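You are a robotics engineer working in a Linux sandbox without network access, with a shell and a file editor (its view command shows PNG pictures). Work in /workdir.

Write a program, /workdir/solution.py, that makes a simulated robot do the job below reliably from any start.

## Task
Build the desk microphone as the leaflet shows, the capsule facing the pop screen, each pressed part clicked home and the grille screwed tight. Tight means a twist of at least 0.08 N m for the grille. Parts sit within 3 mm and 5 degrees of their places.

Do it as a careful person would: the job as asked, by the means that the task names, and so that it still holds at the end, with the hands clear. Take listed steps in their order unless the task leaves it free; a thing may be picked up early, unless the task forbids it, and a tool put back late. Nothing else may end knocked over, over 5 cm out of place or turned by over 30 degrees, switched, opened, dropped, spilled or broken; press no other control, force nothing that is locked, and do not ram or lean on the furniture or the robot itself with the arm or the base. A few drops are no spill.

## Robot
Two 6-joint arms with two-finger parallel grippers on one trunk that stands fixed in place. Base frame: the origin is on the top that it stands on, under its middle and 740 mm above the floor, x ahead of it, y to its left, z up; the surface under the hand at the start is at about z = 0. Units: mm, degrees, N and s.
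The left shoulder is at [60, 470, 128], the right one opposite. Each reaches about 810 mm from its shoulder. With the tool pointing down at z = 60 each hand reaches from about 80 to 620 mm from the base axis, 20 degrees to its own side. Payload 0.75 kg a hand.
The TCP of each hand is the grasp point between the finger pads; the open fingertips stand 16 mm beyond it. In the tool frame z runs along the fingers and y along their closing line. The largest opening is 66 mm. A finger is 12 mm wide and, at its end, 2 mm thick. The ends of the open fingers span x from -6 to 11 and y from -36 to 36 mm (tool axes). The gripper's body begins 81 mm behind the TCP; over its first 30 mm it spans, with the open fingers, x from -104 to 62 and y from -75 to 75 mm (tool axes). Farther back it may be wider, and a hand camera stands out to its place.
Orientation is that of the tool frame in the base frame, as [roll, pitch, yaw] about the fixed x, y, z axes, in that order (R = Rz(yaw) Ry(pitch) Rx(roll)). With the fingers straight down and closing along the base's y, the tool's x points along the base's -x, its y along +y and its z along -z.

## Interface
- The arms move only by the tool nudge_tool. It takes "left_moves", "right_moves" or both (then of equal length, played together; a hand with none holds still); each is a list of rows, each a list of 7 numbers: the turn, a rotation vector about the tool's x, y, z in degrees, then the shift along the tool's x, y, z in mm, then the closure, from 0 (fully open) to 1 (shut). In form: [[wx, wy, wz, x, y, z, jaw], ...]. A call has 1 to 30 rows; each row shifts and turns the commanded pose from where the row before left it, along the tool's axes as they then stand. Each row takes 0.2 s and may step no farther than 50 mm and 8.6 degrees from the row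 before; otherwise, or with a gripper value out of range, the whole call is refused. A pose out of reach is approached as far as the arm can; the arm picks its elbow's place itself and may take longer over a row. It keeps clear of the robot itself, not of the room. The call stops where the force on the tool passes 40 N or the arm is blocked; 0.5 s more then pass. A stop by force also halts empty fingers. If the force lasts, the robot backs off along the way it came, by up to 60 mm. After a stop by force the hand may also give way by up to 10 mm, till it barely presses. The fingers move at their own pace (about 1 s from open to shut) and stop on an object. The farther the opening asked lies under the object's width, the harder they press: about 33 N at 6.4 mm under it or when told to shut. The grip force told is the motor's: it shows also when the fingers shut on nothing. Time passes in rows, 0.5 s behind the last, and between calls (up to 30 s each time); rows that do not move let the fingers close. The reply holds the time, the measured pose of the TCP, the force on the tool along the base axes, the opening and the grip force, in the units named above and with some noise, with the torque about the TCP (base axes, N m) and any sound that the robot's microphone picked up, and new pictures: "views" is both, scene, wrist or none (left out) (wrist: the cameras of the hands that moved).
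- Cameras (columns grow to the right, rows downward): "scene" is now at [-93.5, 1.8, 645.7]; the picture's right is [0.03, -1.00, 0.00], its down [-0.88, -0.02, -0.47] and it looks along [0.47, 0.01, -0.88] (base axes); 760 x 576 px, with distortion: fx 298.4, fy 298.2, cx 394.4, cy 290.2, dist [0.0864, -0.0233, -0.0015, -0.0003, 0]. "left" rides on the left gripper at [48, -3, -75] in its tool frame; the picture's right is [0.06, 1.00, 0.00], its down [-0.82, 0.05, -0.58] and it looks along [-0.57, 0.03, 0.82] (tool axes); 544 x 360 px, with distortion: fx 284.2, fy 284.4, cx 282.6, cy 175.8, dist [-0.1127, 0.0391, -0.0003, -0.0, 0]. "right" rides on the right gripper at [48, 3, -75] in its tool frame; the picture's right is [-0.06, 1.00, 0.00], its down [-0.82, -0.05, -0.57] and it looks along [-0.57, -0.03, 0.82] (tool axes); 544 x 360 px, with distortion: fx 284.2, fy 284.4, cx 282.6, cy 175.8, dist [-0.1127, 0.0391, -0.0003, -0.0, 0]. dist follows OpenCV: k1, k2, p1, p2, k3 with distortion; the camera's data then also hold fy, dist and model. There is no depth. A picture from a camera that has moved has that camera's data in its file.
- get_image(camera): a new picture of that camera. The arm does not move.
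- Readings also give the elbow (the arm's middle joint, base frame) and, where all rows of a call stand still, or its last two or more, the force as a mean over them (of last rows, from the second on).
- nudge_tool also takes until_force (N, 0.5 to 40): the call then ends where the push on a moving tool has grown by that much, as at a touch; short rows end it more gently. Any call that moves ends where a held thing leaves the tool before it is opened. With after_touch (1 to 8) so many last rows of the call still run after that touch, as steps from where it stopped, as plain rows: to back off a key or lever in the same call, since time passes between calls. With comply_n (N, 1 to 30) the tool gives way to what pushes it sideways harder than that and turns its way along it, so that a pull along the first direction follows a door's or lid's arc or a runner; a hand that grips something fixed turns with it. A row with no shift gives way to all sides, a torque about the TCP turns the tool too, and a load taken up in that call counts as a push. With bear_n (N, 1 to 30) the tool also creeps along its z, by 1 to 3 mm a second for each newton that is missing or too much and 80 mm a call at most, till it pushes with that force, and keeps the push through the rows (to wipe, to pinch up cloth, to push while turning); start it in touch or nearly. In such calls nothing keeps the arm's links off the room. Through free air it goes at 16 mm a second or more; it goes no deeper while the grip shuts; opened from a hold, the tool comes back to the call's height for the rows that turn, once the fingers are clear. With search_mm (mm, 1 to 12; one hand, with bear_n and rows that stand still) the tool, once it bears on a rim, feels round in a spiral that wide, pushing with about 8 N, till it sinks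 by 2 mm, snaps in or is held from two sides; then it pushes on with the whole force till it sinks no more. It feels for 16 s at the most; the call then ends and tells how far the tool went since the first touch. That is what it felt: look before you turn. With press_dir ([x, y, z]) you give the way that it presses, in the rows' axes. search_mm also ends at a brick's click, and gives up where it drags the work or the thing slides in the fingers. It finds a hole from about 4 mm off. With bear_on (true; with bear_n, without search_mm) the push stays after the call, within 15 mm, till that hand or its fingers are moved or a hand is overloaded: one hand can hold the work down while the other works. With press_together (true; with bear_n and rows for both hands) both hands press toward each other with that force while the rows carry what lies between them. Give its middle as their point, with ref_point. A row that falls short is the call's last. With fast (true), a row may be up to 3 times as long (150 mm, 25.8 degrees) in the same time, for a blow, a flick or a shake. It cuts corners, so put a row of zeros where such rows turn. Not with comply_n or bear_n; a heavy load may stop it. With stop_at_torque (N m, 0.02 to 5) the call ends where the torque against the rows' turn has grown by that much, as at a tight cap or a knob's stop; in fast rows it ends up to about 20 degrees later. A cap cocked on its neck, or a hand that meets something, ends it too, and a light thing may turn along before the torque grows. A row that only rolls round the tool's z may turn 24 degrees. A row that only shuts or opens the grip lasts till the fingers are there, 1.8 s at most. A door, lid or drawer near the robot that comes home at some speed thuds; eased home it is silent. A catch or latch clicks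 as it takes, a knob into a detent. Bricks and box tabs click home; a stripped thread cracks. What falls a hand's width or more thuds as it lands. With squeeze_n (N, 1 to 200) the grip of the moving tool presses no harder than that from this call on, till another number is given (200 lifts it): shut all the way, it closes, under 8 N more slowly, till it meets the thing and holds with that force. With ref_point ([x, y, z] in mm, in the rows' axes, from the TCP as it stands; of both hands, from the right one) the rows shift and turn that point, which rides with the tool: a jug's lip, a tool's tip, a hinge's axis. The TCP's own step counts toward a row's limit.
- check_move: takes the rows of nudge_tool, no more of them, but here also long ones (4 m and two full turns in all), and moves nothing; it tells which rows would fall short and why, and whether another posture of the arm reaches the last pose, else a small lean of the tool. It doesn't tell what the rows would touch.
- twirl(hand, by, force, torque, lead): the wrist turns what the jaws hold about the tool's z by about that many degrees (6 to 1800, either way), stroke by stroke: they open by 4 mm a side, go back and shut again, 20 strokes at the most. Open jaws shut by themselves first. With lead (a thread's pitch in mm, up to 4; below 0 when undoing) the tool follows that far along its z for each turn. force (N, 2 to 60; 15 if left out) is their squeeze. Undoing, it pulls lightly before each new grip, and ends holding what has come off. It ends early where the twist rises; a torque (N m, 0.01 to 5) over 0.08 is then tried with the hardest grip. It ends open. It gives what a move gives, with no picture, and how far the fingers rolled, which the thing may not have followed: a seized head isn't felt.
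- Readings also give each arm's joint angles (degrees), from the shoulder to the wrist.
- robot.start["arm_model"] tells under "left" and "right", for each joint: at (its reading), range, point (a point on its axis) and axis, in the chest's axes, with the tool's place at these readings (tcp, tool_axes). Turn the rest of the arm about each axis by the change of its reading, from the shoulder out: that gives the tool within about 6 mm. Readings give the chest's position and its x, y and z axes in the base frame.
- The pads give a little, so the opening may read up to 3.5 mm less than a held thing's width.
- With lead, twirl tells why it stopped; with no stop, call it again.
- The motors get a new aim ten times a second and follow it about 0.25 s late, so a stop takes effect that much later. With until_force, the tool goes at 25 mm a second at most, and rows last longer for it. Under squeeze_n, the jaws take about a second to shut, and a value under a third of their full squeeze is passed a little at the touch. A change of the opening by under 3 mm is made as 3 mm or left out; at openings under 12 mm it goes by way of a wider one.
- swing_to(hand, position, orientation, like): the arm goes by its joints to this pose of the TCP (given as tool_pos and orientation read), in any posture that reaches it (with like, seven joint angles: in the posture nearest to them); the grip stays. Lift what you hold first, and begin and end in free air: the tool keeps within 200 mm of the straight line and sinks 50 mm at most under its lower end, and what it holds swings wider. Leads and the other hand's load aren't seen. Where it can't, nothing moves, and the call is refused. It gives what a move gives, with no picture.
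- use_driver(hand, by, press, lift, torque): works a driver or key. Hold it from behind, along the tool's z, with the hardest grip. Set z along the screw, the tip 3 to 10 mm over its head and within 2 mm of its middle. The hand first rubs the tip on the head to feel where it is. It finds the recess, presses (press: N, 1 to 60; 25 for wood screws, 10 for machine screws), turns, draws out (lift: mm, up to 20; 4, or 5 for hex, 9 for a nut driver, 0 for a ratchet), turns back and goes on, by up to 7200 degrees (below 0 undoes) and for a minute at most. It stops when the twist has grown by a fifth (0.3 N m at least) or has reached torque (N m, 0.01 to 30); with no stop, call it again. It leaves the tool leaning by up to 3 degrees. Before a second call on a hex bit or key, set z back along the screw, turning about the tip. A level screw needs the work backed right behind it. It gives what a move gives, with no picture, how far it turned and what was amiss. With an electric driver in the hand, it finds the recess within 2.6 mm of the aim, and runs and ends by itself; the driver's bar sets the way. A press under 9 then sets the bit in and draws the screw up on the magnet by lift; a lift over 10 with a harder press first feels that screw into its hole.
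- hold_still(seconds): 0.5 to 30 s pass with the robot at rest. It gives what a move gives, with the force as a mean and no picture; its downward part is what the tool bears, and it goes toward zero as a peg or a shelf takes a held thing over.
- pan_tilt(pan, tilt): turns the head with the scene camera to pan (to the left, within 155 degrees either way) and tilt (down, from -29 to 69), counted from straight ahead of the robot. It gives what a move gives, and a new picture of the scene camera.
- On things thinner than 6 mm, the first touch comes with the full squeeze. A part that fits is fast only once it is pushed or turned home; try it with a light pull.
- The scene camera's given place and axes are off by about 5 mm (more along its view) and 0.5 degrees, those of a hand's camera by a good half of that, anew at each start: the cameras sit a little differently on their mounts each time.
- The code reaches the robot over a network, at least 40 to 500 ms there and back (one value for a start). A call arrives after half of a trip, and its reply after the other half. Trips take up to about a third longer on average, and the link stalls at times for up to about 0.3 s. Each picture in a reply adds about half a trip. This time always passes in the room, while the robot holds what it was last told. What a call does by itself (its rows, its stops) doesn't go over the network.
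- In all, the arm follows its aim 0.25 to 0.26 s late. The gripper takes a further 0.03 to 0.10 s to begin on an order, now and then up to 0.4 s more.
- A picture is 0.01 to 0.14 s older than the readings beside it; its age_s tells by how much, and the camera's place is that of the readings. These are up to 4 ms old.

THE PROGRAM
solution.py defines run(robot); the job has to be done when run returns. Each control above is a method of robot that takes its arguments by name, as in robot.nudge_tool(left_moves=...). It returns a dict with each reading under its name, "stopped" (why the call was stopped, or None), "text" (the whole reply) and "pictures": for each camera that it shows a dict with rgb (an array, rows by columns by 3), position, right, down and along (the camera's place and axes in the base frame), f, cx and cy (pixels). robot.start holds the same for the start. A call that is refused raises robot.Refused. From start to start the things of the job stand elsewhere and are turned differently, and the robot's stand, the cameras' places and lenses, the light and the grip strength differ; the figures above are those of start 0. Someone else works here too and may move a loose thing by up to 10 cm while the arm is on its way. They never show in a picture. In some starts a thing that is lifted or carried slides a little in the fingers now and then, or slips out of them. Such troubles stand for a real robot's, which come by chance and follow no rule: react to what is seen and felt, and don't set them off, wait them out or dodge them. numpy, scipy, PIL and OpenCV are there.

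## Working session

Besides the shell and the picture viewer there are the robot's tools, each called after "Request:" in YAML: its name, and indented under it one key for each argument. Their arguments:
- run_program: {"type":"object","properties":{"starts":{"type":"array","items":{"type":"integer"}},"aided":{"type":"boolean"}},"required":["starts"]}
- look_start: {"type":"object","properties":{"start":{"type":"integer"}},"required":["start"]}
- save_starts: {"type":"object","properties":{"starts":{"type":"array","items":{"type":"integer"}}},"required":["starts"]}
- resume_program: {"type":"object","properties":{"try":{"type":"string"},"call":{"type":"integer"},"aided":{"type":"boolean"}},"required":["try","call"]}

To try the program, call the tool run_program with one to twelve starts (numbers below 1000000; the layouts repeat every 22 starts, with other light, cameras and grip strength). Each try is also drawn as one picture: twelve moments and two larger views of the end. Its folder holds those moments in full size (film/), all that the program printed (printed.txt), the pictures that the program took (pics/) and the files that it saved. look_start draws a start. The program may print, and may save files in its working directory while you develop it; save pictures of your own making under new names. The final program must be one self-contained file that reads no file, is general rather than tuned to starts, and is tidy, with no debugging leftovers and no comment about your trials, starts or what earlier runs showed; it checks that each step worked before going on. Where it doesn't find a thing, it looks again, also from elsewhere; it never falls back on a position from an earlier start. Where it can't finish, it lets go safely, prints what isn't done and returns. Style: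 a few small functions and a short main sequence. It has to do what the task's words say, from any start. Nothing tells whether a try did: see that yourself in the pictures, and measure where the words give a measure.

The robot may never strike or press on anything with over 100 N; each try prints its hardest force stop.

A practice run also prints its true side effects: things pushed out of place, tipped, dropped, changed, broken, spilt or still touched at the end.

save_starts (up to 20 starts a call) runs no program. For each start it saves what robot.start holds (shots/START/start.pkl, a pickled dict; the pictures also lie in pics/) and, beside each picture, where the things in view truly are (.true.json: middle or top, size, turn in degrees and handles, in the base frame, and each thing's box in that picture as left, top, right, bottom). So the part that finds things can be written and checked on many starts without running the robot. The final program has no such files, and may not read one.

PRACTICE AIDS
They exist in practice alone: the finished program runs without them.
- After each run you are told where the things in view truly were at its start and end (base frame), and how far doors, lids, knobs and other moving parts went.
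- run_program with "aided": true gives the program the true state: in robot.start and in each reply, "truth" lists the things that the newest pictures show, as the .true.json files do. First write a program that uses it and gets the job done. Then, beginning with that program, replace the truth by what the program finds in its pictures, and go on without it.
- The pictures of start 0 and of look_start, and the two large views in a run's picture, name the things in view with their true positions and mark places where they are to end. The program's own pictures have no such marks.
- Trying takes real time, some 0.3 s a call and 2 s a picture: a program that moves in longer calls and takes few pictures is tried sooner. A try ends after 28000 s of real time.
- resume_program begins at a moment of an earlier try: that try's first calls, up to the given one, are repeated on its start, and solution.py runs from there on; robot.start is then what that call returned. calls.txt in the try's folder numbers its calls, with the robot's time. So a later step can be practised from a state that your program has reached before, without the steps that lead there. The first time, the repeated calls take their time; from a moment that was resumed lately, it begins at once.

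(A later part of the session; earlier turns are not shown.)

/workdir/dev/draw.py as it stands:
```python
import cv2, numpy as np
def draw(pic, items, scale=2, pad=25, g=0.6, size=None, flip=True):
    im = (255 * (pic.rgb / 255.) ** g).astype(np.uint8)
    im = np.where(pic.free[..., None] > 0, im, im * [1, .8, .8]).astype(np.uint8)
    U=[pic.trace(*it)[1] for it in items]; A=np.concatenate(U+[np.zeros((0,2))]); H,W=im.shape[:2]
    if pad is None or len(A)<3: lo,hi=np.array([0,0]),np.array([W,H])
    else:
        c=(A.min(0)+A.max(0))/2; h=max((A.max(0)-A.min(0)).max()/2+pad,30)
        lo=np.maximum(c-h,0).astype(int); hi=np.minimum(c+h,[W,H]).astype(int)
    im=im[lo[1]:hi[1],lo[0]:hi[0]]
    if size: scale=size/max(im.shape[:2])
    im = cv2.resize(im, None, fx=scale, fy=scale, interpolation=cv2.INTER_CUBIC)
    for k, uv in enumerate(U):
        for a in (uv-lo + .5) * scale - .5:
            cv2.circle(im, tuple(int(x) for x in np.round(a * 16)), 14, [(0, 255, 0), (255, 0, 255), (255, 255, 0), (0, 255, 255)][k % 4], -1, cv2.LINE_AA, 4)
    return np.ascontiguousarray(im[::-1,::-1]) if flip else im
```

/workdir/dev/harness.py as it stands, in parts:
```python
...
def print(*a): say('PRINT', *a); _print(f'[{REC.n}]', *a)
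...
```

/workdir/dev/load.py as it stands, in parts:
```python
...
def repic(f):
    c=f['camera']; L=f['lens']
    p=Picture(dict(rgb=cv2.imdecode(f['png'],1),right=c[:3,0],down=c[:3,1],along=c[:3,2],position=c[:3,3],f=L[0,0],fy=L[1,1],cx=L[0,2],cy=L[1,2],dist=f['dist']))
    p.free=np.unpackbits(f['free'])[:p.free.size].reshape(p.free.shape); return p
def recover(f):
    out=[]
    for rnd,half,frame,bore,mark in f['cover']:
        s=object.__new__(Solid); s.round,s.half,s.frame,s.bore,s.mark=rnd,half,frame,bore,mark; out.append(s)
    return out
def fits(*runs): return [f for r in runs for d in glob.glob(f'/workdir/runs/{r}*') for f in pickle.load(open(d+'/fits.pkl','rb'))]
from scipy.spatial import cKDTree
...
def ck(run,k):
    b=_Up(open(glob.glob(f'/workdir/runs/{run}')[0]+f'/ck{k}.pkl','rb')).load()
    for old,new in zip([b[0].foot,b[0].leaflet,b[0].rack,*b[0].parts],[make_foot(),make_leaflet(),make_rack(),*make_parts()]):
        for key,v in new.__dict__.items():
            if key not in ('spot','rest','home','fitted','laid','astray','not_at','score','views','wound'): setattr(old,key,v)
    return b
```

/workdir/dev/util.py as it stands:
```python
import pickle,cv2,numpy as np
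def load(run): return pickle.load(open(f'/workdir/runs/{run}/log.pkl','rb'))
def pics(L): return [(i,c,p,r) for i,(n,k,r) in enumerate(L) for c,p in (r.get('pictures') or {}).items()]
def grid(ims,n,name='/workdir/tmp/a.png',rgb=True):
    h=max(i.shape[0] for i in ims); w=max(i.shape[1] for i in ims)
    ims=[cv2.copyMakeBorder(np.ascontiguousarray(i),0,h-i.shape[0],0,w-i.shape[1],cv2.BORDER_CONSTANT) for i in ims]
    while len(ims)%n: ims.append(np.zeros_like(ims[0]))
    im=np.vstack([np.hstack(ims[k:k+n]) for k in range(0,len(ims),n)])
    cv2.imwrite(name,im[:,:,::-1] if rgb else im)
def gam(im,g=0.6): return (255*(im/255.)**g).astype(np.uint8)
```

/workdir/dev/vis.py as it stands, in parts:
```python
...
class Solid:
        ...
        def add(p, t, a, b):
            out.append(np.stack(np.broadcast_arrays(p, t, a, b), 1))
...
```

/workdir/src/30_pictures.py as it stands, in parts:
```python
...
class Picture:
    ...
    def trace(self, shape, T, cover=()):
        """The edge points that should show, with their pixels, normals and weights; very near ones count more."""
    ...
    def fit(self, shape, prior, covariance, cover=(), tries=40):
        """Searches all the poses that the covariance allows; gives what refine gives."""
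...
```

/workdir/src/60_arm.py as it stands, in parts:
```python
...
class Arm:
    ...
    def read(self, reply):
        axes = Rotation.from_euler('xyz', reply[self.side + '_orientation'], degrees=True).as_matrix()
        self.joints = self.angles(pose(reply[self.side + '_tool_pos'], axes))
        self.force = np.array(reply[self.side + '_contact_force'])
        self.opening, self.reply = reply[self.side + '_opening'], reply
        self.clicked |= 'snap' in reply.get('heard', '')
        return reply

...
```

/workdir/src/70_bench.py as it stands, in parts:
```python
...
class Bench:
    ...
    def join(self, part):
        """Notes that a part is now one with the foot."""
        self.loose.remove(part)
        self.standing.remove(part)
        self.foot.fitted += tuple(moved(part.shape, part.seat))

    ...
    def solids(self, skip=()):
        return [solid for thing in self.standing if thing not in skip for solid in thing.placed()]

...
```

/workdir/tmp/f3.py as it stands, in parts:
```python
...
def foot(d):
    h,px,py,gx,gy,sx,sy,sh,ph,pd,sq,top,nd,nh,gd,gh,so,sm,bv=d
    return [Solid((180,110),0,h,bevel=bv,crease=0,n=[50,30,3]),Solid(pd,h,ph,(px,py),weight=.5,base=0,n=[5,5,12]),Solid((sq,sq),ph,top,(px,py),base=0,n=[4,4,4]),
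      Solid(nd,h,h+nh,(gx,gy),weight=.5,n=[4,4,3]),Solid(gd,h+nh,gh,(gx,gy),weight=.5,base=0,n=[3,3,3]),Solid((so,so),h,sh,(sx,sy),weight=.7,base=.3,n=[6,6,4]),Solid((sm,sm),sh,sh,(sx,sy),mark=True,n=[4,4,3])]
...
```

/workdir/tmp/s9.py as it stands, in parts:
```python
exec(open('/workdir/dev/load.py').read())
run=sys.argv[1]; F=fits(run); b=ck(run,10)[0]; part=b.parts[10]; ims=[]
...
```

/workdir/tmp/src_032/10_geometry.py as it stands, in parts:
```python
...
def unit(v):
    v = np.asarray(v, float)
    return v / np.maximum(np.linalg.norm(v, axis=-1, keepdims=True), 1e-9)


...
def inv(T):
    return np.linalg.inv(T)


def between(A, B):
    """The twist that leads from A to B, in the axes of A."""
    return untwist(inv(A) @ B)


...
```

View /workdir/tmp/a.png

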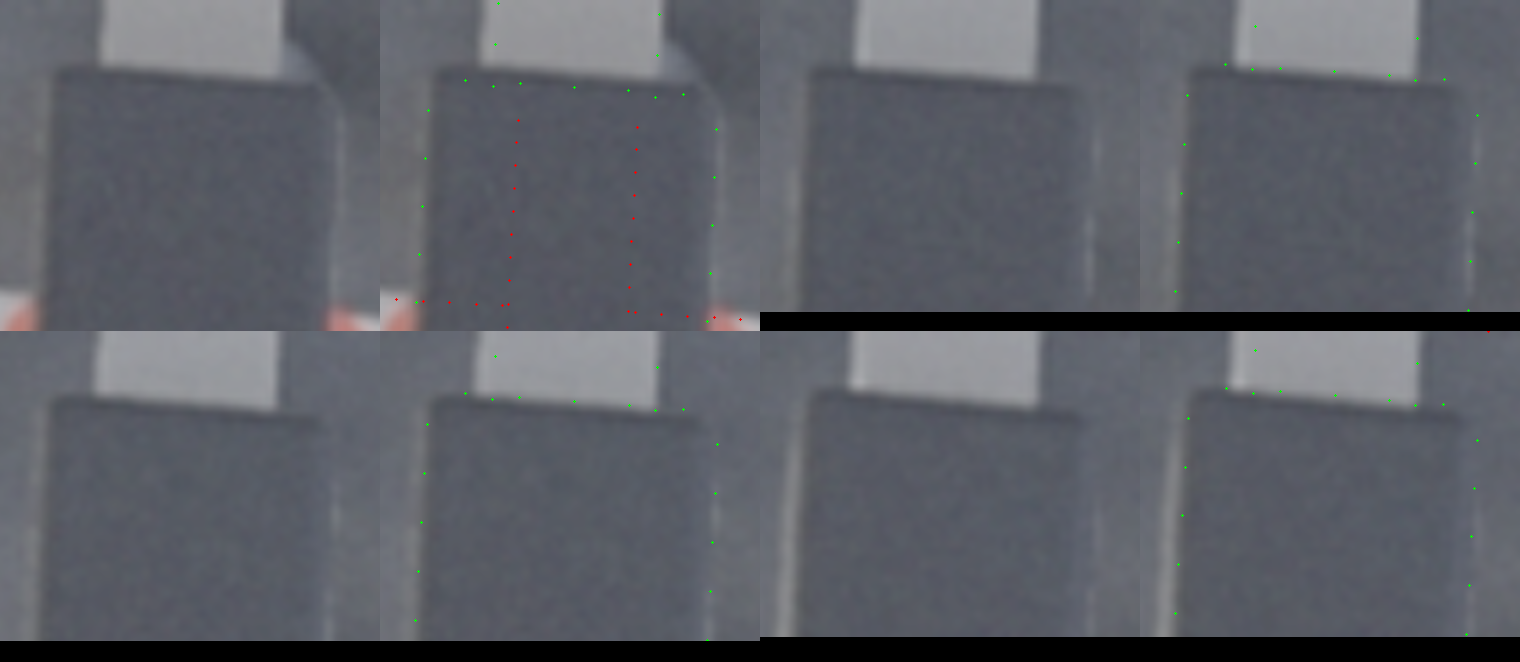

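```bash
cd /workdir && cat > tmp/s10.py <<'EOF'
exec(open('/workdir/dev/load.py').read())
run=sys.argv[1]; F=fits(run); b=ck(run,10)[0]; part=b.parts[10]; ims=[]
for i,j in eval(sys.argv[2]):
    p=repic(F[j]); Th=F[i]['out'][1]; Tf=F[j]['out'][1]; S=1.45
    im=cv2.resize(((p.rgb/255.)**.6*255).astype(np.uint8),None,fx=S,fy=S,interpolation=cv2.INTER_CUBIC)
    for shape,T,col,cv in ((part.shape,Th,(0,255,0),recover(F[i])),(b.foot.solids(),Tf,(255,0,0),recover(F[j]))):
        for u,v in p.trace(shape,T,cv)[1]: cv2.circle(im,(int((u+.5)*S),int((v+.5)*S)),1,col,-1)
    ims.append(im)
grid(ims,2)
EOF
python3 tmp/s10.py 032_start57 "[(203,208),(209,211),(212,217),(293,298)]"; sed -n '/==== 10/,$p' runs/032_start57/dev.txt | cut -c1-175 | grep "plan\|SOUND\|PRINT\|  press [0-9]\|SET_DOWN\|look foot" | awk '!/look foot/ || n++<4' | head -50
```

```text
[630 1046]   plan 22.2 right w14 tip 91 tilt 45 46 [ 65.  26. 103. -22.  95. -20.] [ 66.  60.  44.  39.  57. -79.] to [249. 173.  19.]
[640 1071]  SET_DOWN pop screen
[646 1090]     press 4
[671 1114]   plan 12.0 left w7 tip None tilt 36 55 [59. 38. 83. -1. 95.  1.] [104.  15. 117. -71.  56. 124.] to [119.  42.  84.]
[690 1159]   fit208 look foot q=0.38 d [ 0.17  0.22  0.3  -0.41  2.43 -1.06] prior [0.3 0.3 0.4 1.2 1.4 0.9] 0.8s
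[693 1165]   fit211 look foot q=0.51 d [ 0.21  0.01 -0.15 -0.02  0.62 -0.33] prior [0.2 0.2 0.4 0.8 0.6 0.6] 0.1s
[694 1168]     press 16.7
[703 1175]   fit217 look foot q=0.54 d [ 0.12  0.02 -0.02  0.01  0.11 -0.07] prior [0.2 0.2 0.4 0.7 0.6 0.5] 0.1s
[705 1178]   fit220 look foot q=0.55 d [ 0.1   0.02  0.01 -0.08 -0.09 -0.05] prior [0.2 0.2 0.3 0.6 0.5 0.5] 0.1s
[707 1184]     press 16.3
[720 1200]     press 17.2
[735 1222]     press 17.2
[748 1239]     press 17.3
[762 1260]     press 17.1
[774 1276]     press 17.2
[787 1294]     press 16.6
[801 1305]   plan 16.6 left w5.6 tip 91 tilt 57 34 [105.  11. 115. -68.  61. 119.] [ 53.  22. 110.  29.  73.  40.] to [183. 160.  17.]
[801 1305]  SET_DOWN pop screen
[805 1320]     press 4
[817 1331] PRINT Trying again: the pop screen does not go onto its seat.
[830 1340]   plan 12.4 left w7 tip None tilt 36 55 [ 50.  26. 106.  28.  76.  38.] [104.  13. 116. -68.  58. 119.] to [119.  42. 104.]
[849 1382]     press 17.6
[863 1400]     press 17.1
[878 1422]     press 17.3
[891 1440]     press 17.6
[904 1456]     press 17.3
[920 1481]     press 16.9
[934 1502]     press 16.4
[950 1527]     press 16.8
[964 1538]   plan 16.9 left w5.6 tip 91 tilt 56 35 [105.   8. 114. -65.  61. 111.] [56. 29. 99. 15. 85. 20.] to [206. 168.  15.]
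[964 1538]  SET_DOWN pop screen
[969 1556]     press 4
[978 1565] PRINT Trying again: the pop screen does not go onto its seat.
[989 1575]   plan 12.4 left w7 tip None tilt 36 55 [55. 32. 94. 15. 88. 21.] [104.  11. 114. -66.  60. 115.] to [119.  41. 124.]
[1011 1622]     press 17.1
[1024 1632]    SOUND snap
```

View /workdir/tmp/a.png

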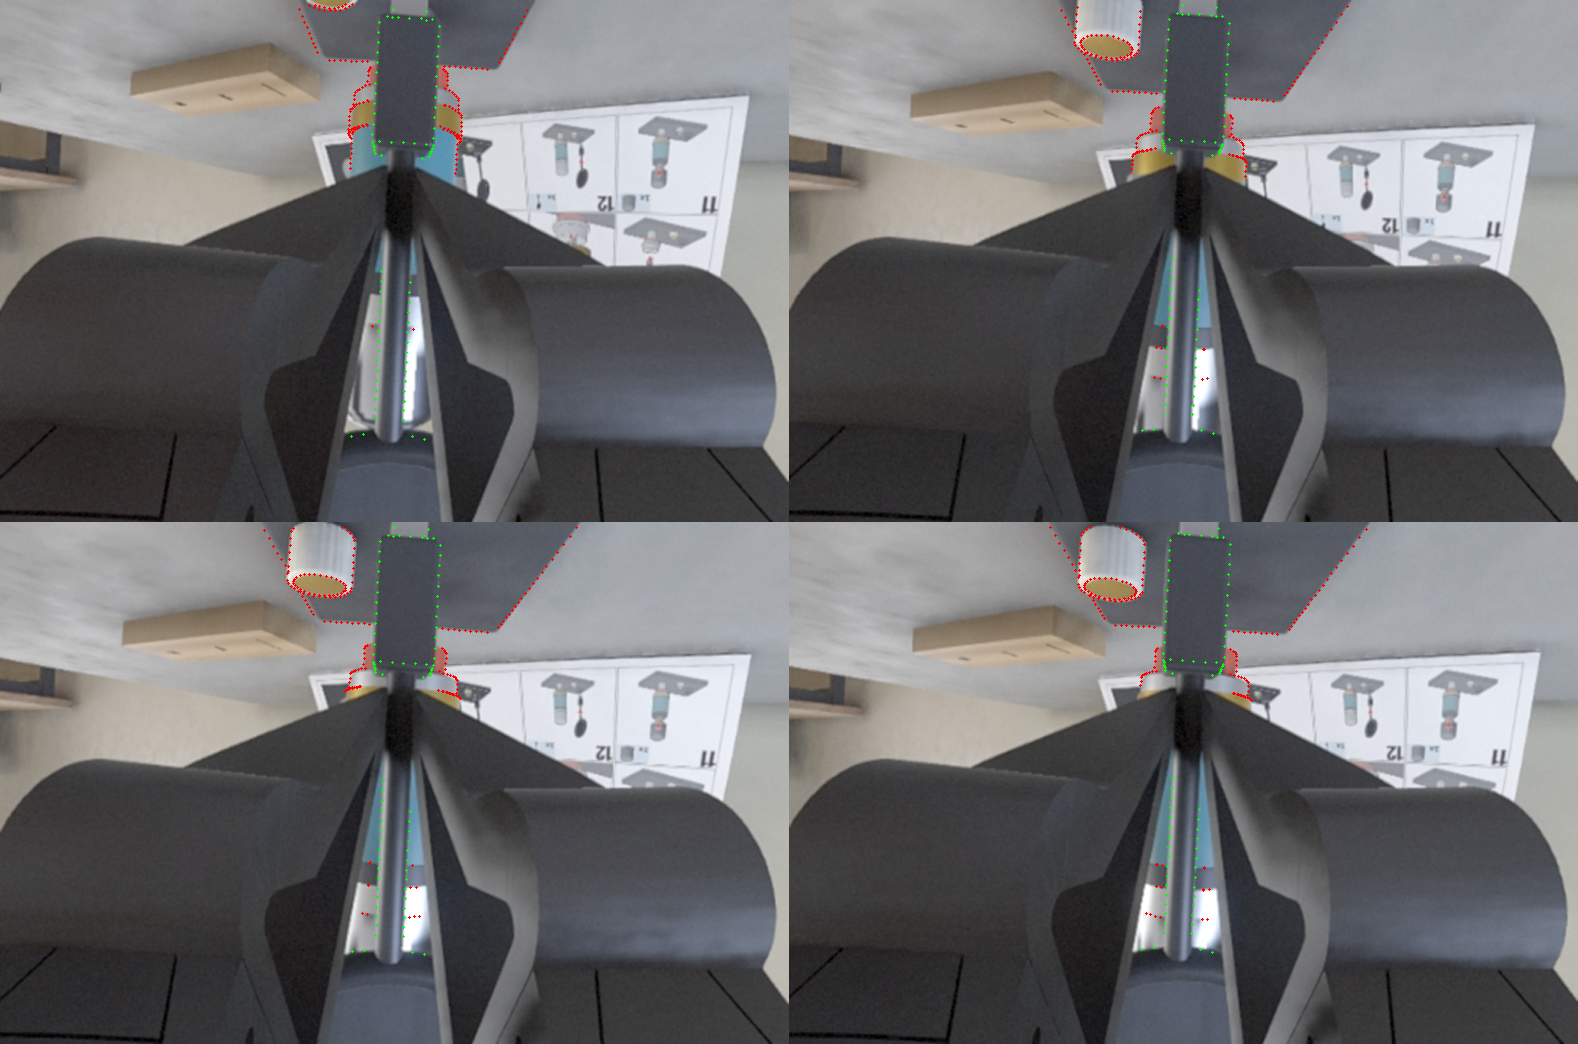

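```bash
cd /workdir && cat > tmp/s11.py <<'EOF'
exec(open('/workdir/dev/load.py').read())
for run in sys.argv[1:]:
  for d in sorted(glob.glob(f'/workdir/runs/{run}')):
    F=pickle.load(open(d+'/fits.pkl','rb')); L=open(d+'/dev.txt').read()
    if '==== 10' not in L: continue
    L=L[L.index('==== 10'):].split('\n'); out=[]; first=None; seen=set(); last=None; h=None
    for l in L:
        m=re.search(r'fit(\d+) check_hold',l)
        if m:
            f=F[int(m[1])]
            if f['n'] not in seen:
                seen.add(f['n']); last=f['prior']
                if first is None: first=f['prior']
        if ' plan ' in l: out.append('\n    '+' '.join(l.split()[3:11]))
        if ' PICK' in l: first=None
        if re.search(r'  press \d\d',l) and first is not None:
            e=between(first,last); ray=unit(-inv(first)[:3,3]); out.append(f'[{e[3:]@ray:+.1f}|{np.linalg.norm(e[3:]-e[3:]@ray*ray):.1f} el{-np.degrees(np.arcsin(ray[2])):.0f}]'); h=None
        m=re.search(r'press off \[\s*\S+\s+\S+\s+(\S+?)\s*\]',l)
        if m: h=float(m[1])
        if 'SOUND snap' in l: out.append('SNAP'); h=None
        if 'look foot' in l and h is not None: out.append(f'{h:.1f}'); h=None
    print(d[-11:],*out)
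EOF
python3 tmp/s11.py '032_*' '028_*' | cut -c1-230
```

```text
032_start36 
    9.5 right w7 tip None tilt 65 65 [+9.1|2.5 el69] SNAP -0.9
032_start40 
    6.4 right w7 tip None tilt 65 65 
    1.4 right w5.8 tip None tilt 20 65 [-8.8|16.8 el70] SNAP -0.5
032_start47 
    6.0 right w7 tip None tilt 65 65 [+4.0|8.3 el69] SNAP 0.1
032_start48 
    14.4 right w14 tip 91 tilt 45 46 
    6.2 left w14 tip None tilt 36 55 -0.9 [+1.1|1.0 el69] SNAP -2.2
032_start49 
    6.9 right w7 tip None tilt 65 65 [+0.7|0.2 el70] 6.7 [+0.9|2.7 el70] 5.8 [+3.6|10.4 el70] 4.8 SNAP
032_start55 
    6.7 right w7 tip None tilt 65 65 [+0.3|0.4 el70] SNAP -0.7
032_start56 
    6.3 right w7 tip None tilt 55 55 [-0.5|3.9 el73] SNAP 0.1
032_start57 
    22.2 right w14 tip 91 tilt 45 46 
    12.0 left w7 tip None tilt 36 55 -1.2 [-0.8|1.0 el35] 12.7 [-0.8|1.0 el35] 12.6 [-0.2|1.2 el35] 12.0 [-0.2|1.2 el35] 12.2 [-0.2|1.2 el35] 12.1 [-0.2|1.3 el35] 11.8 [-0.2|1.4 el35] 11.9 [-0.2|1.4 el35] 11.9 
    16.6 left w5.6 tip 91 tilt 57 34 
    12.4 left w7 tip None tilt 36 55 -1.2 [-1.0|1.6 el43] 12.3 [-0.9|1.6 el43] 12.4 [-0.9|1.6 el43] 12.4 [-0.9|1.5 el43] 12.5 [-1.0|1.6 el43] 12.2 [-1.1|1.6 el43] 12.1 [-1.1|1.8 el43] 12.1 [-1.2|1.9 el43] 11.9 
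    16.9 left w5.6 tip 91 tilt 56 35 
    12.4 left w7 tip None tilt 36 55 1.6 [+0.1|0.6 el48] SNAP -0.9
032_start59 
    8.7 right w7 tip None tilt 65 65 [-1.5|1.5 el69] 14.2 [-1.4|1.2 el69] 13.1 [-1.0|0.3 el69] 14.9 [-0.6|0.5 el69] 7.7 [-0.0|2.1 el69] 15.0 [+0.4|3.7 el69] 15.3 [-0.1|5.2 el69] 7.2 [-0.5|4.6 el69] 14.8 
    30.9 right w5.8 tip None tilt 58 58 
    1.2 right w5.8 tip None tilt 3 58 [+1.0|1.5 el69] SNAP 1.4
032_start60 
    6.4 right w7 tip None tilt 65 65 [+0.4|0.7 el70] 14.6 [+0.4|0.7 el70] 14.3 [-0.3|0.7 el70] 15.3 [-0.2|0.7 el70] 10.1 [-0.5|1.3 el70] 14.9 [-0.5|1.1 el70] 15.0 [-0.5|1.1 el70] 15.9 [-0.5|1.1 el70] 14.5 
    31.1 right w5.7 tip None tilt 64 64 
    1.4 right w5.7 tip None tilt 1 64 [-0.4|1.2 el70] 15.9 [-0.4|1.2 el70] 9.3 [+0.0|1.6 el70] 13.8 [-0.1|1.1 el70] 8.9 [+0.1|1.4 el70] 16.2 [+0.4|2.0 el70] 8.7 [+0.7|2.8 el70] 16.7 [+0.6|3.5 el70] 16.2 
    31.0 right w5.7 tip None tilt 62 63 
    1.4 right w5.7 tip None tilt 0 63 [+0.6|2.9 el70] 5.7 [+1.3|4.9 el70] 5.5 [+2.2|7.4 el70] 8.1 [+1.5|7.2 el70] 17.6 [+3.4|9.9 el70] 15.1 [+2.0|12.9 el70] 18.4 [+3.1|10.3 el70] 16.6 [+3.1|9.7 el70] SNAP 1.6
032_start61 
    3.2 right w14 tip None tilt 45 45 [+0.1|0.1 el78] SNAP -0.6
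032_start65 
    3.8 right w7 tip None tilt 45 45 [+0.2|0.2 el78] SNAP -1.0
028_start14 
    9.4 right w7 tip None tilt 65 65 6.9 [+1.9|3.7 el69] 4.7 -4.8 [+2.0|3.2 el69] -3.5 [+2.1|3.2 el69] -3.7 [+2.5|2.9 el69] -3.8 [+1.6|4.4 el69] -3.5 [+0.9|5.4 el69] -3.8
028_start20 
    2.3 right w14 tip None tilt 45 45 [-0.2|0.7 el77] SNAP 0.6
028_start28 
    0.7 left w14 tip None tilt 45 45 [+0.0|0.4 el79] SNAP -1.2
028_start29 
    4.1 right w7 tip None tilt 45 45 [-0.4|0.6 el78] SNAP -1.1
028_start30 
    6.0 left w7 tip None tilt 45 45 [-0.4|1.4 el81] SNAP 0.2
028_start31 
    6.0 right w7 tip None tilt 65 65 [+0.3|0.2 el69] SNAP -0.9
028_start32 
    5.6 left w7 tip None tilt 45 45 [-0.8|0.4 el80] SNAP -1.2
028_start41 
    4.6 right w7 tip None tilt 45 45 [+2.0|0.6 el79] SNAP -2.6
028_start44 
    1.3 right w14 tip None tilt 45 45 [-0.2|1.2 el78] SNAP -0.1
028_start45 
    1.3 right w14 tip None tilt 45 45 [-0.6|0.7 el76] 14.0 [-0.6|1.0 el76] SNAP -0.3
028_start46 
    6.4 right w7 tip None tilt 45 45 [+1.6|0.3 el79] SNAP -2.1
```

```bash
cd /workdir && python3 - <<'EOF'
import pickle
C=pickle.load(open('/workdir/runs/032_start57/calls.pkl','rb'))
for c in (690,693,694,695,696,699,707,709,720,722,735,737,748,750,762,764,774,776,787,789,849,851,863,865,1011,1013,1015,1020,1024,1030,len(C)):
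    n,k,r=C[c-1]
    print(c,r.get('left_tool_pos'),[(t['centre'],t['size'],t['yaw']) for t in r.get('truth') or [] if t['name'] in ('pop screen','microphone foot')])
EOF
grep -n "search_mm\|bear_n" -r dev/*.py tmp/*.py runs/0{0,1}*/solution.py 2>/dev/null | cut -c1-160 | head
```

```text
690 [111.6, 45.6, 126.0] [([172.0, 7.0, 37.0], [180.0, 110.0, 74.0], -29.0), ([119.0, 38.0, 166.0], [14.0, 93.0, 206.0], -34.0)]
693 [113.7, 45.3, 103.0] [([172.0, 7.0, 37.0], [180.0, 110.0, 74.0], -29.0), ([121.0, 38.0, 143.0], [14.0, 93.0, 206.0], -33.0)]
694 [113.4, 45.3, 99.8] [([172.0, 7.0, 37.0], [180.0, 110.0, 74.0], -29.0), ([121.0, 38.0, 140.0], [14.0, 93.0, 206.0], -33.0)]
695 [113.3, 45.2, 97.8] [([172.0, 7.0, 37.0], [180.0, 110.0, 74.0], -29.0), ([121.0, 38.0, 138.0], [14.0, 93.0, 206.0], -33.0)]
696 [113.6, 44.8, 95.6] [([172.0, 7.0, 37.0], [180.0, 110.0, 74.0], -29.0), ([121.0, 37.0, 136.0], [14.0, 93.0, 206.0], -33.0)]
699 [114.1, 43.9, 95.7] [([172.0, 7.0, 37.0], [180.0, 110.0, 74.0], -29.0), ([121.0, 36.0, 136.0], [14.0, 93.0, 206.0], -34.0)]
707 [112.8, 45.2, 99.4] [([172.0, 7.0, 37.0], [180.0, 110.0, 74.0], -29.0), ([120.0, 37.0, 139.0], [14.0, 93.0, 206.0], -34.0)]
709 [113.1, 44.3, 95.7] [([172.0, 7.0, 37.0], [180.0, 110.0, 74.0], -29.0), ([120.0, 36.0, 136.0], [14.0, 93.0, 206.0], -34.0)]
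720 [114.3, 44.8, 100.7] [([172.0, 7.0, 37.0], [180.0, 110.0, 74.0], -29.0), ([122.0, 37.0, 141.0], [14.0, 93.0, 206.0], -34.0)]
722 [114.6, 44.2, 95.6] [([172.0, 7.0, 37.0], [180.0, 110.0, 74.0], -29.0), ([123.0, 36.0, 136.0], [14.0, 93.0, 206.0], -34.0)]
735 [111.5, 44.8, 100.6] [([172.0, 7.0, 37.0], [180.0, 110.0, 74.0], -29.0), ([120.0, 37.0, 141.0], [14.0, 93.0, 206.0], -34.0)]
737 [111.7, 44.4, 95.5] [([172.0, 7.0, 37.0], [180.0, 110.0, 74.0], -29.0), ([120.0, 36.0, 136.0], [14.0, 93.0, 206.0], -34.0)]
748 [113.1, 45.8, 100.8] [([172.0, 7.0, 37.0], [180.0, 110.0, 74.0], -29.0), ([122.0, 37.0, 141.0], [14.0, 93.0, 206.0], -34.0)]
750 [113.5, 45.8, 95.9] [([172.0, 7.0, 37.0], [180.0, 110.0, 74.0], -29.0), ([122.0, 37.0, 136.0], [14.0, 93.0, 206.0], -34.0)]
762 [112.1, 43.7, 100.6] [([172.0, 7.0, 37.0], [180.0, 110.0, 74.0], -29.0), ([121.0, 35.0, 141.0], [14.0, 93.0, 206.0], -35.0)]
764 [112.2, 43.5, 95.6] [([172.0, 7.0, 37.0], [180.0, 110.0, 74.0], -29.0), ([121.0, 35.0, 136.0], [14.0, 93.0, 206.0], -35.0)]
774 [112.2, 45.9, 100.7] [([172.0, 7.0, 37.0], [180.0, 110.0, 74.0], -29.0), ([121.0, 37.0, 141.0], [14.0, 93.0, 206.0], -35.0)]
776 [112.4, 44.8, 95.4] [([172.0, 7.0, 37.0], [180.0, 110.0, 74.0], -29.0), ([121.0, 37.0, 136.0], [14.0, 93.0, 206.0], -35.0)]
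787 [113.0, 43.4, 100.0] [([172.0, 7.0, 37.0], [180.0, 110.0, 74.0], -29.0), ([122.0, 35.0, 140.0], [14.0, 93.0, 206.0], -35.0)]
789 [113.5, 43.1, 96.1] [([172.0, 7.0, 37.0], [180.0, 110.0, 74.0], -29.0), ([122.0, 35.0, 136.0], [14.0, 93.0, 206.0], -35.0)]
849 [114.1, 44.2, 122.4] [([172.0, 7.0, 37.0], [180.0, 110.0, 74.0], -29.0), ([119.0, 37.0, 141.0], [14.0, 93.0, 206.0], -26.0)]
851 [114.3, 43.1, 117.1] [([172.0, 7.0, 37.0], [180.0, 110.0, 74.0], -29.0), ([120.0, 36.0, 136.0], [14.0, 93.0, 206.0], -26.0)]
863 [114.3, 44.2, 121.7] [([172.0, 7.0, 37.0], [180.0, 110.0, 74.0], -29.0), ([120.0, 37.0, 140.0], [14.0, 93.0, 206.0], -26.0)]
865 [114.1, 43.5, 117.1] [([172.0, 7.0, 37.0], [180.0, 110.0, 74.0], -29.0), ([120.0, 36.0, 136.0], [14.0, 93.0, 206.0], -26.0)]
1011 [114.7, 43.9, 140.1] [([172.0, 7.0, 37.0], [180.0, 110.0, 74.0], -29.0), ([119.0, 37.0, 140.0], [14.0, 93.0, 206.0], -26.0)]
1013 [115.5, 43.8, 135.4] [([172.0, 7.0, 37.0], [180.0, 110.0, 74.0], -29.0), ([120.0, 37.0, 135.0], [14.0, 93.0, 206.0], -26.0)]
1015 [115.7, 43.2, 131.9] [([172.0, 7.0, 37.0], [180.0, 110.0, 74.0], -29.0), ([120.0, 37.0, 132.0], [14.0, 93.0, 206.0], -26.0)]
1020 [114.8, 42.8, 123.6] [([172.0, 7.0, 37.0], [180.0, 110.0, 74.0], -29.0), ([119.0, 36.0, 123.0], [14.0, 93.0, 206.0], -26.0)]
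1024 [115.5, 42.7, 122.1] [([172.0, 7.0, 37.0], [180.0, 110.0, 74.0], -29.0), ([120.0, 36.0, 122.0], [14.0, 93.0, 206.0], -26.0)]
1030 [115.2, 42.6, 122.1] [([172.0, 7.0, 37.0], [180.0, 110.0, 74.0], -29.0), ([119.0, 36.0, 122.0], [14.0, 93.0, 206.0], -26.0)]
1035 [336.7, 471.5, 298.7] [([172.0, 7.0, 37.0], [180.0, 110.0, 74.0], -29.0), ([119.0, 36.0, 122.0], [14.0, 93.0, 206.0], -26.0)]
runs/016_start0/solution.py:731:        self.command([self.joints + self.slack] * 2, bear_n=force, search_mm=3, press_dir=down)
runs/016_start12/solution.py:731:        self.command([self.joints + self.slack] * 2, bear_n=force, search_mm=3, press_dir=down)
runs/016_start19/solution.py:731:        self.command([self.joints + self.slack] * 2, bear_n=force, search_mm=3, press_dir=down)
runs/016_start2/solution.py:731:        self.command([self.joints + self.slack] * 2, bear_n=force, search_mm=3, press_dir=down)
runs/016_start3/solution.py:731:        self.command([self.joints + self.slack] * 2, bear_n=force, search_mm=3, press_dir=down)
runs/016_start9/solution.py:731:        self.command([self.joints + self.slack] * 2, bear_n=force, search_mm=3, press_dir=down)
runs/017_start0/solution.py:731:        self.command([self.joints + self.slack] * 2, bear_n=force, search_mm=3, press_dir=down)
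runs/018_start0/solution.py:731:        self.command([self.joints + self.slack] * 2, bear_n=force, search_mm=3, press_dir=down)
runs/019_start0/solution.py:731:        self.command([self.joints + self.slack] * 2, bear_n=force, search_mm=3, press_dir=down)
```

```bash
cd /workdir && cat > dev/ends.py <<'EOF'
import pickle,glob,sys,numpy as np
for d in sorted(x for r in sys.argv[1:] for x in glob.glob(f'/workdir/runs/{r}*/calls.pkl')):
    T={}
    for n,k,r in pickle.load(open(d,'rb')):
        for t in r.get('truth') or []: T[t['name']]=t
    if 'pop screen' not in T: continue
    f=T['microphone foot']; a=np.radians(f['yaw']); R=np.array([[np.cos(a),np.sin(a)],[-np.sin(a),np.cos(a)]])
    out=[]
    for n in ('bottom cup','circuit board','capsule deck','capsule','pop screen'):
        t=T[n]; p=R@(np.array(t['centre'][:2])-f['centre'][:2])
        out.append(f"{n.split()[-1]} {(t['yaw']-f['yaw']+90)%180-90:+.0f}"+(f" {abs(p[0]):.0f},{p[1]:+.0f},{t['centre'][2]:.0f}" if n in('pop screen','capsule') else ''))
    print(d.split('/')[-2],*out,sep='  ')
EOF
python3 dev/ends.py 024 028 032
```

```text
024_start14  cup +0  board +1  deck +3  capsule +48 154,-116,14  screen +79 81,-298,109
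024_start15  cup +0  board +1  deck +0  capsule +0 35,-1,174  screen -1 60,-0,122
024_start16  cup +1  board +0  deck +1  capsule +0 35,-0,174  screen +1 60,-1,122
024_start17  cup +0  board -1  deck +0  capsule +1 35,+1,174  screen +0 60,-0,122
024_start18  cup +1  board +5  deck +0  capsule +0 35,+0,174  screen -1 60,+0,122
024_start20  cup +0  board -1  deck -1  capsule +0 35,+0,174  screen +16 249,-27,109
024_start21  cup +0  board +0  deck +1  capsule +0 35,-1,174  screen +0 60,-0,122
024_start26  cup -2  board -1  deck +0  capsule +0 34,-1,174  screen +24 227,-595,305
024_start28  cup +1  board +0  deck +77  capsule +6 170,-272,6  screen +84 123,-226,109
024_start29  cup -1  board +1  deck +0  capsule -1 34,-1,174  screen +0 61,-1,122
024_start34  cup -1  board +0  deck +1  capsule +0 35,+1,174  screen +0 60,-1,122
024_start35  cup +0  board +0  deck -1  capsule +0 34,-0,174  screen +0 60,-0,122
028_start14  cup +0  board +0  deck -1  capsule +0 34,-0,174  screen -84 178,-491,301
028_start18  cup +0  board +0  deck +85  capsule +33 383,-16,6  screen -21 264,+39,109
028_start20  cup +0  board +0  deck +0  capsule +0 35,+1,174  screen +0 60,-0,122
028_start28  cup +0  board +0  deck +0  capsule +1 34,-0,174  screen +0 60,-1,122
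028_start29  cup +0  board +2  deck +0  capsule -1 35,+0,174  screen -1 60,+0,122
028_start30  cup +1  board +0  deck +0  capsule +1 35,+1,174  screen -1 60,-1,122
028_start31  cup +0  board -1  deck -1  capsule +0 35,-0,174  screen -1 60,+1,122
028_start32  cup +0  board +4  deck +0  capsule +0 35,+0,174  screen +0 61,+1,122
028_start41  cup +0  board +2  deck +0  capsule -1 35,+0,174  screen -2 60,+1,122
028_start44  cup +0  board +0  deck +0  capsule +0 35,-0,174  screen +0 60,-0,122
028_start45  cup +0  board +0  deck +0  capsule +0 35,+1,174  screen +0 59,+1,122
028_start46  cup +0  board +0  deck +0  capsule -2 34,-0,174  screen +0 61,+1,122
032_start36  cup +0  board -2  deck +0  capsule +0 35,-0,174  screen -1 59,+1,122
032_start40  cup +0  board +2  deck +0  capsule +0 35,+1,174  screen -1 60,+0,122
032_start47  cup +0  board +0  deck +1  capsule +1 35,-0,174  screen +0 60,-0,122
032_start48  cup +1  board -1  deck +0  capsule +0 35,+0,174  screen -1 60,+0,122
032_start49  cup +0  board +7  deck +0  capsule +1 35,+0,174  screen +0 60,-0,122
032_start55  cup +0  board +2  deck +0  capsule +0 35,-0,174  screen +0 60,+0,122
032_start56  cup +0  board +0  deck +1  capsule +0 35,+1,174  screen +0 60,-1,122
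032_start57  cup +0  board +0  deck +0  capsule +0 34,-0,174  screen +3 60,-0,122
032_start59  cup +0  board +0  deck -1  capsule +0 35,+0,174  screen +1 61,+1,122
032_start60  cup +1  board +3  deck -1  capsule +1 35,-1,174  screen +3 60,+0,122
032_start61  cup -1  board -1  deck -1  capsule +0 35,-0,174  screen +0 60,-0,122
032_start65  cup +1  board +1  deck +0  capsule +0 35,+0,174  screen +0 59,-1,122
```

```bash
cd /workdir && wc -l src/* && cat dev/build.sh && cat src/85_steps.py
```

```text
   84 src/10_geometry.py
  129 src/20_shapes.py
  203 src/30_pictures.py
  196 src/40_parts.py
   57 src/50_belief.py
  229 src/60_arm.py
  205 src/70_bench.py
  254 src/75_finding.py
  133 src/80_plans.py
  196 src/85_steps.py
   83 src/90_main.py
 1769 total
#!/bin/bash
# build.sh [test file]: solution.py = sources + harness + test
cd /workdir; cat src/*.py > solution.py
if [ -n "$1" ]; then cat dev/harness.py "$1" >> solution.py; fi
python3 -m py_compile solution.py && wc -l solution.py
# ---------------------------------------------------------------- handling parts

ASIDES = [(0, 0), (0, 0), *(1.2 * turn(Z, np.array([0, 180, 60, 240, 120, 300]))[:, :2, 0])]


def check_hold(bench, arm, picture, sigma=(0.3, 0.7, 0.3, 0.5, 0.2, 0.5)):
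    """Fits the held part in the hand's picture, as it was and as if it had slid in the fingers a little or far."""
    prior, cover = inv(arm.mount) @ arm.held, moved(bench.solids(), inv(arm.camera()))
    pad = inv(arm.held) @ shift(*PAD)
    A = np.column_stack([untwist(pad @ twist(v) @ inv(pad)) for v in np.eye(6)])
    best, little, far = 0.15, (1, 5, 2, 3, 0.4, 3), (6, 20, 5, 7, 0.5, 7)
    for spread, along in ((sigma, 0), (little, 0), (far, 0), (far, -14), (far, 14)):
        if spread is far and best > 0.55:
            return
        quality, seen, _ = arm.load.fit(picture, prior @ shift(z=along), A * np.square(spread) @ A.T, cover)
        turned, slid = np.linalg.norm(between(prior @ pad, seen @ pad).reshape(2, 3), axis=1)
        before, after = (picture.trace(arm.load.shape, T, cover)[3].sum() + 5 for T in (prior, seen))
        merit = quality * np.sqrt(min(after / before, 1)) - min(0.015 * (turned + slid), 0.17)
        if merit > best + 0.03:
            best, arm.held = merit, arm.mount @ seen


def let_go(bench, arm):
    """Opens the hand, backs off and notes where the part was left."""
    arm.relax()
    if arm.load:
        bench.leave(arm.load, arm.tool() @ arm.held)
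    arm.load = None
    arm.grip(arm.opening + SPARE)
    arm.line(arm.tool() @ shift(z=-BACK_OFF))
    arm.grip(WIDEST)


def lift(bench, arm):
    """Lifts what the hand has just taken; where the rack comes along, it puts both down again."""
    rack, before = bench.rack, arm.camera()
    arm.line(shift(z=25) @ arm.tool())
    if arm.load.berth is not None and rack in bench.standing:
        picture, cover = arm.picture(), moved(arm.load.shape, inv(arm.mount) @ arm.held)
        stayed, came = (rack.fit(picture, inv(camera) @ rack.pose(), np.diag([4, 9, 16, 25, 25, 1]), cover)[0]
                        for camera in (arm.camera(), before))
        if came > max(2 * stayed, 0.4):
            arm.press(PAD, 25)
            let_go(bench, arm)
            raise Trouble('the rack came along')


def pick(bench, part, way):
    """Looks at a part from just behind the grasp, takes it and lifts it."""
    arm, grasp = way.arm, inv(part.pose()) @ way.start
    bench.go(arm, way.start @ shift(z=-BACK_OFF))
    part.spot.loosen([3, 3, 0, 0, 0, 0])
    if not bench.look(arm, part):
        raise Trouble(f'the {part.name} is not where it was')
    tool = part.pose() @ grasp
    arm.jaw = 1 - way.grasp.opening / WIDEST
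    arm.line(tool @ shift(z=-18))
    arm.settle(tool, tolerance=0.9, away=-tool[:3, 2])
    arm.relax()
    arm.grip(0, squeeze_n=part.squeeze)
    if not max(way.grasp.width - 5, 2) < arm.opening < way.grasp.width + 2.5:
        arm.grip(max(way.grasp.opening - SPARE, arm.opening))
        let_go(bench, arm)
        part.astray = True
        raise Trouble(f'the fingers missed the {part.name}')
    arm.load, arm.held, arm.width = part, inv(arm.tool()) @ part.pose(), arm.opening
    arm.held = shift(y=-(arm.held @ grasp @ shift(*PAD))[1, 3]) @ arm.held
    bench.standing.remove(part)
    part.astray, part.not_at, part.views = False, (), ()
    check_hold(bench, arm, arm.picture(), (1, 0.7, 2.5, 1, 0.5, 0.7))
    lift(bench, arm)


def set_down(bench, part, way):
    """Lays the held part on the table."""
    arm = way.arm
    places = way.goal @ inv(way.grasp.pose) @ turn(Z, part.turns)
    T = places[angle_between(places @ inv(arm.held), way.goal).argmin()]
    bench.go(arm, shift(z=25) @ T @ inv(arm.held))
    check_hold(bench, arm, arm.picture())
    arm.settle(shift(z=4) @ T @ inv(arm.held), arm.held[:3, 3], 1.5)
    arm.press(arm.held[:3, 3], 4)
    let_go(bench, arm)
    if way.tip not in part.tips:
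        return bench.lose(part)
    rest, part.laid, part.score = part.resting(way.tip), (way.tip,), 0
    yaw = heading(T[:3, 2]) if 30 < way.tip < 150 else heading(T[:3, 1]) - 90
    bench.put(part, rest, [*(T[:2, 3] - (turn(Z, yaw) @ rest)[:2, 3]), yaw], [2, 2, 3])


def fit_on(bench, part, way):
    """Brings the held part over its seat, lowers it and presses it home; where it catches, it aims again."""
    arm, hover = way.arm, part.depth + part.above + HOVER
    seat = bench.seat(part, way.goal @ arm.held)

    def target(height):
        return shift(z=height) @ bench.foot.pose() @ seat @ inv(arm.held)

    def height():
        return (arm.tool() @ arm.held - bench.foot.pose() @ seat)[2, 3]

    def take_aim():
        picture = arm.picture()
        check_hold(bench, arm, picture)
        return bench.look(arm, bench.foot, picture)

    bench.go(arm, target(hover))
    for _ in range(4):
        before = arm.held
        if not take_aim():
            bench.foot.spot.loosen([5, 5, 3, 0, 0, 0])
            raise Trouble('the foot is not where it was')
        if abs(between(before, arm.held)).max() < 4:
            break
        arm.line(target(hover))
    arm.line(target(hover - 9))
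    caught = part.depth
    for aside in ASIDES:
        if bench.clearance(arm, arm.solve(target(0)), arm.opening, support=bench.foot, tips=20) < 1:
            break
        arm.line(target(caught + 6), 8)
        take_aim()
        arm.settle(shift(*aside) @ target(caught + 3), arm.held[:3, 3], 0.5)
        arm.press(arm.held[:3, 3], height(), part.play if part.clicks else -np.inf)
        part.home = arm.clicked
        arm.relax()
        bench.foot.spot.loosen([0.3, 0.3, 0.2, 0, 0, 0])
        take_aim()
        if part.home or -3 < height() < part.play:
            let_go(bench, arm)
            if not bench.review(arm, part) and not part.home:
                bench.lose(part)
            return
        caught = height() if 0 < height() < part.depth - 6 else part.depth
    arm.line(target(hover))
    way = plan(bench, part, handicap=30)
    if way.tip is not None:
        set_down(bench, part, way)
    raise Trouble(f'the {part.name} does not go onto its seat')


def reach_over(bench, part, grasps):
    """Brings a hand to a seated part in one of the grasps, a look away from it; gives the arm and the tool's pose."""
    tops = holds(bench, part, bench.foot.pose() @ part.seat @ shift(z=part.play / 2), grasps, bench.foot, 0)
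    way = first_permitted(bench, carries(tops, tops))
    if way is None:
        raise Trouble(f'no hand reaches the top of the {part.name}')
    grasp = inv(bench.foot.pose()) @ way.start
    bench.go(way.arm, way.start @ shift(z=-BACK_OFF))
    if not (bench.review(way.arm, part) and bench.seated(part)):
        bench.lose(part)
        raise Trouble(f'the {part.name} is not where it was')
    return way.arm, bench.foot.pose() @ grasp


def push_home(bench, part):
    """Presses a seated part down with the shut fingertips until it clicks."""
    top = shift(z=part.points()[:, 2].max() + 3)
    arm, tool = reach_over(bench, part, [Grasp(top @ turn(Y, 180 + t) @ shift(*-END), 0, abs(t) / 5) for t in UPRIGHT])
    arm.grip(0)
    arm.line(tool @ shift(z=-12))
    arm.settle(tool, END)
    arm.press(END, 3 + part.play / 2, np.inf)
    part.home = arm.clicked
    arm.relax()
    arm.line(shift(z=20) @ arm.tool())
    arm.grip(WIDEST)
    if not part.home:
        raise Trouble(f'the {part.name} does not click')


def screw_down(bench, part):
    """Turns the seated grille from above until a further try at the full twist gains nothing."""
    arm, tool = reach_over(bench, part, [Grasp(shift(z=48) @ turn(Y, 180), 50)])
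    tool = tool @ twist(arm.flange.value)
    arm.line(tool @ shift(z=-18))
    for _ in range(14):
        arm.settle(tool, tolerance=1)
        arm.relax()
        reply = arm.read(bench.robot.twirl(hand=arm.side, by=240, force=25, torque=0.15, lead=1.0))
        part.wound += reply['fingers rolled']
        stuck = bool(reply['stopped']) and reply['fingers rolled'] < 10
        arm.slack = np.zeros(6)
        arm.follow([arm.solve(tool @ shift(z=-BACK_OFF * stuck))])
        if stuck:
            break
    bench.foot.spot.loosen([4, 4, 5, 0, 0, 0])
    part.spot.loosen([2, 2, 0, 3, 1, 1])
    if not (bench.review(arm, part) and bench.seated(part)):
        bench.lose(part)
        raise Trouble(f'the {part.name} is not where it was')
    part.home = stuck and 'torque asked for' in reply['stopped'] and part.wound > 600
    if not part.home:
        raise Trouble(f'the {part.name} does not get tight')
```

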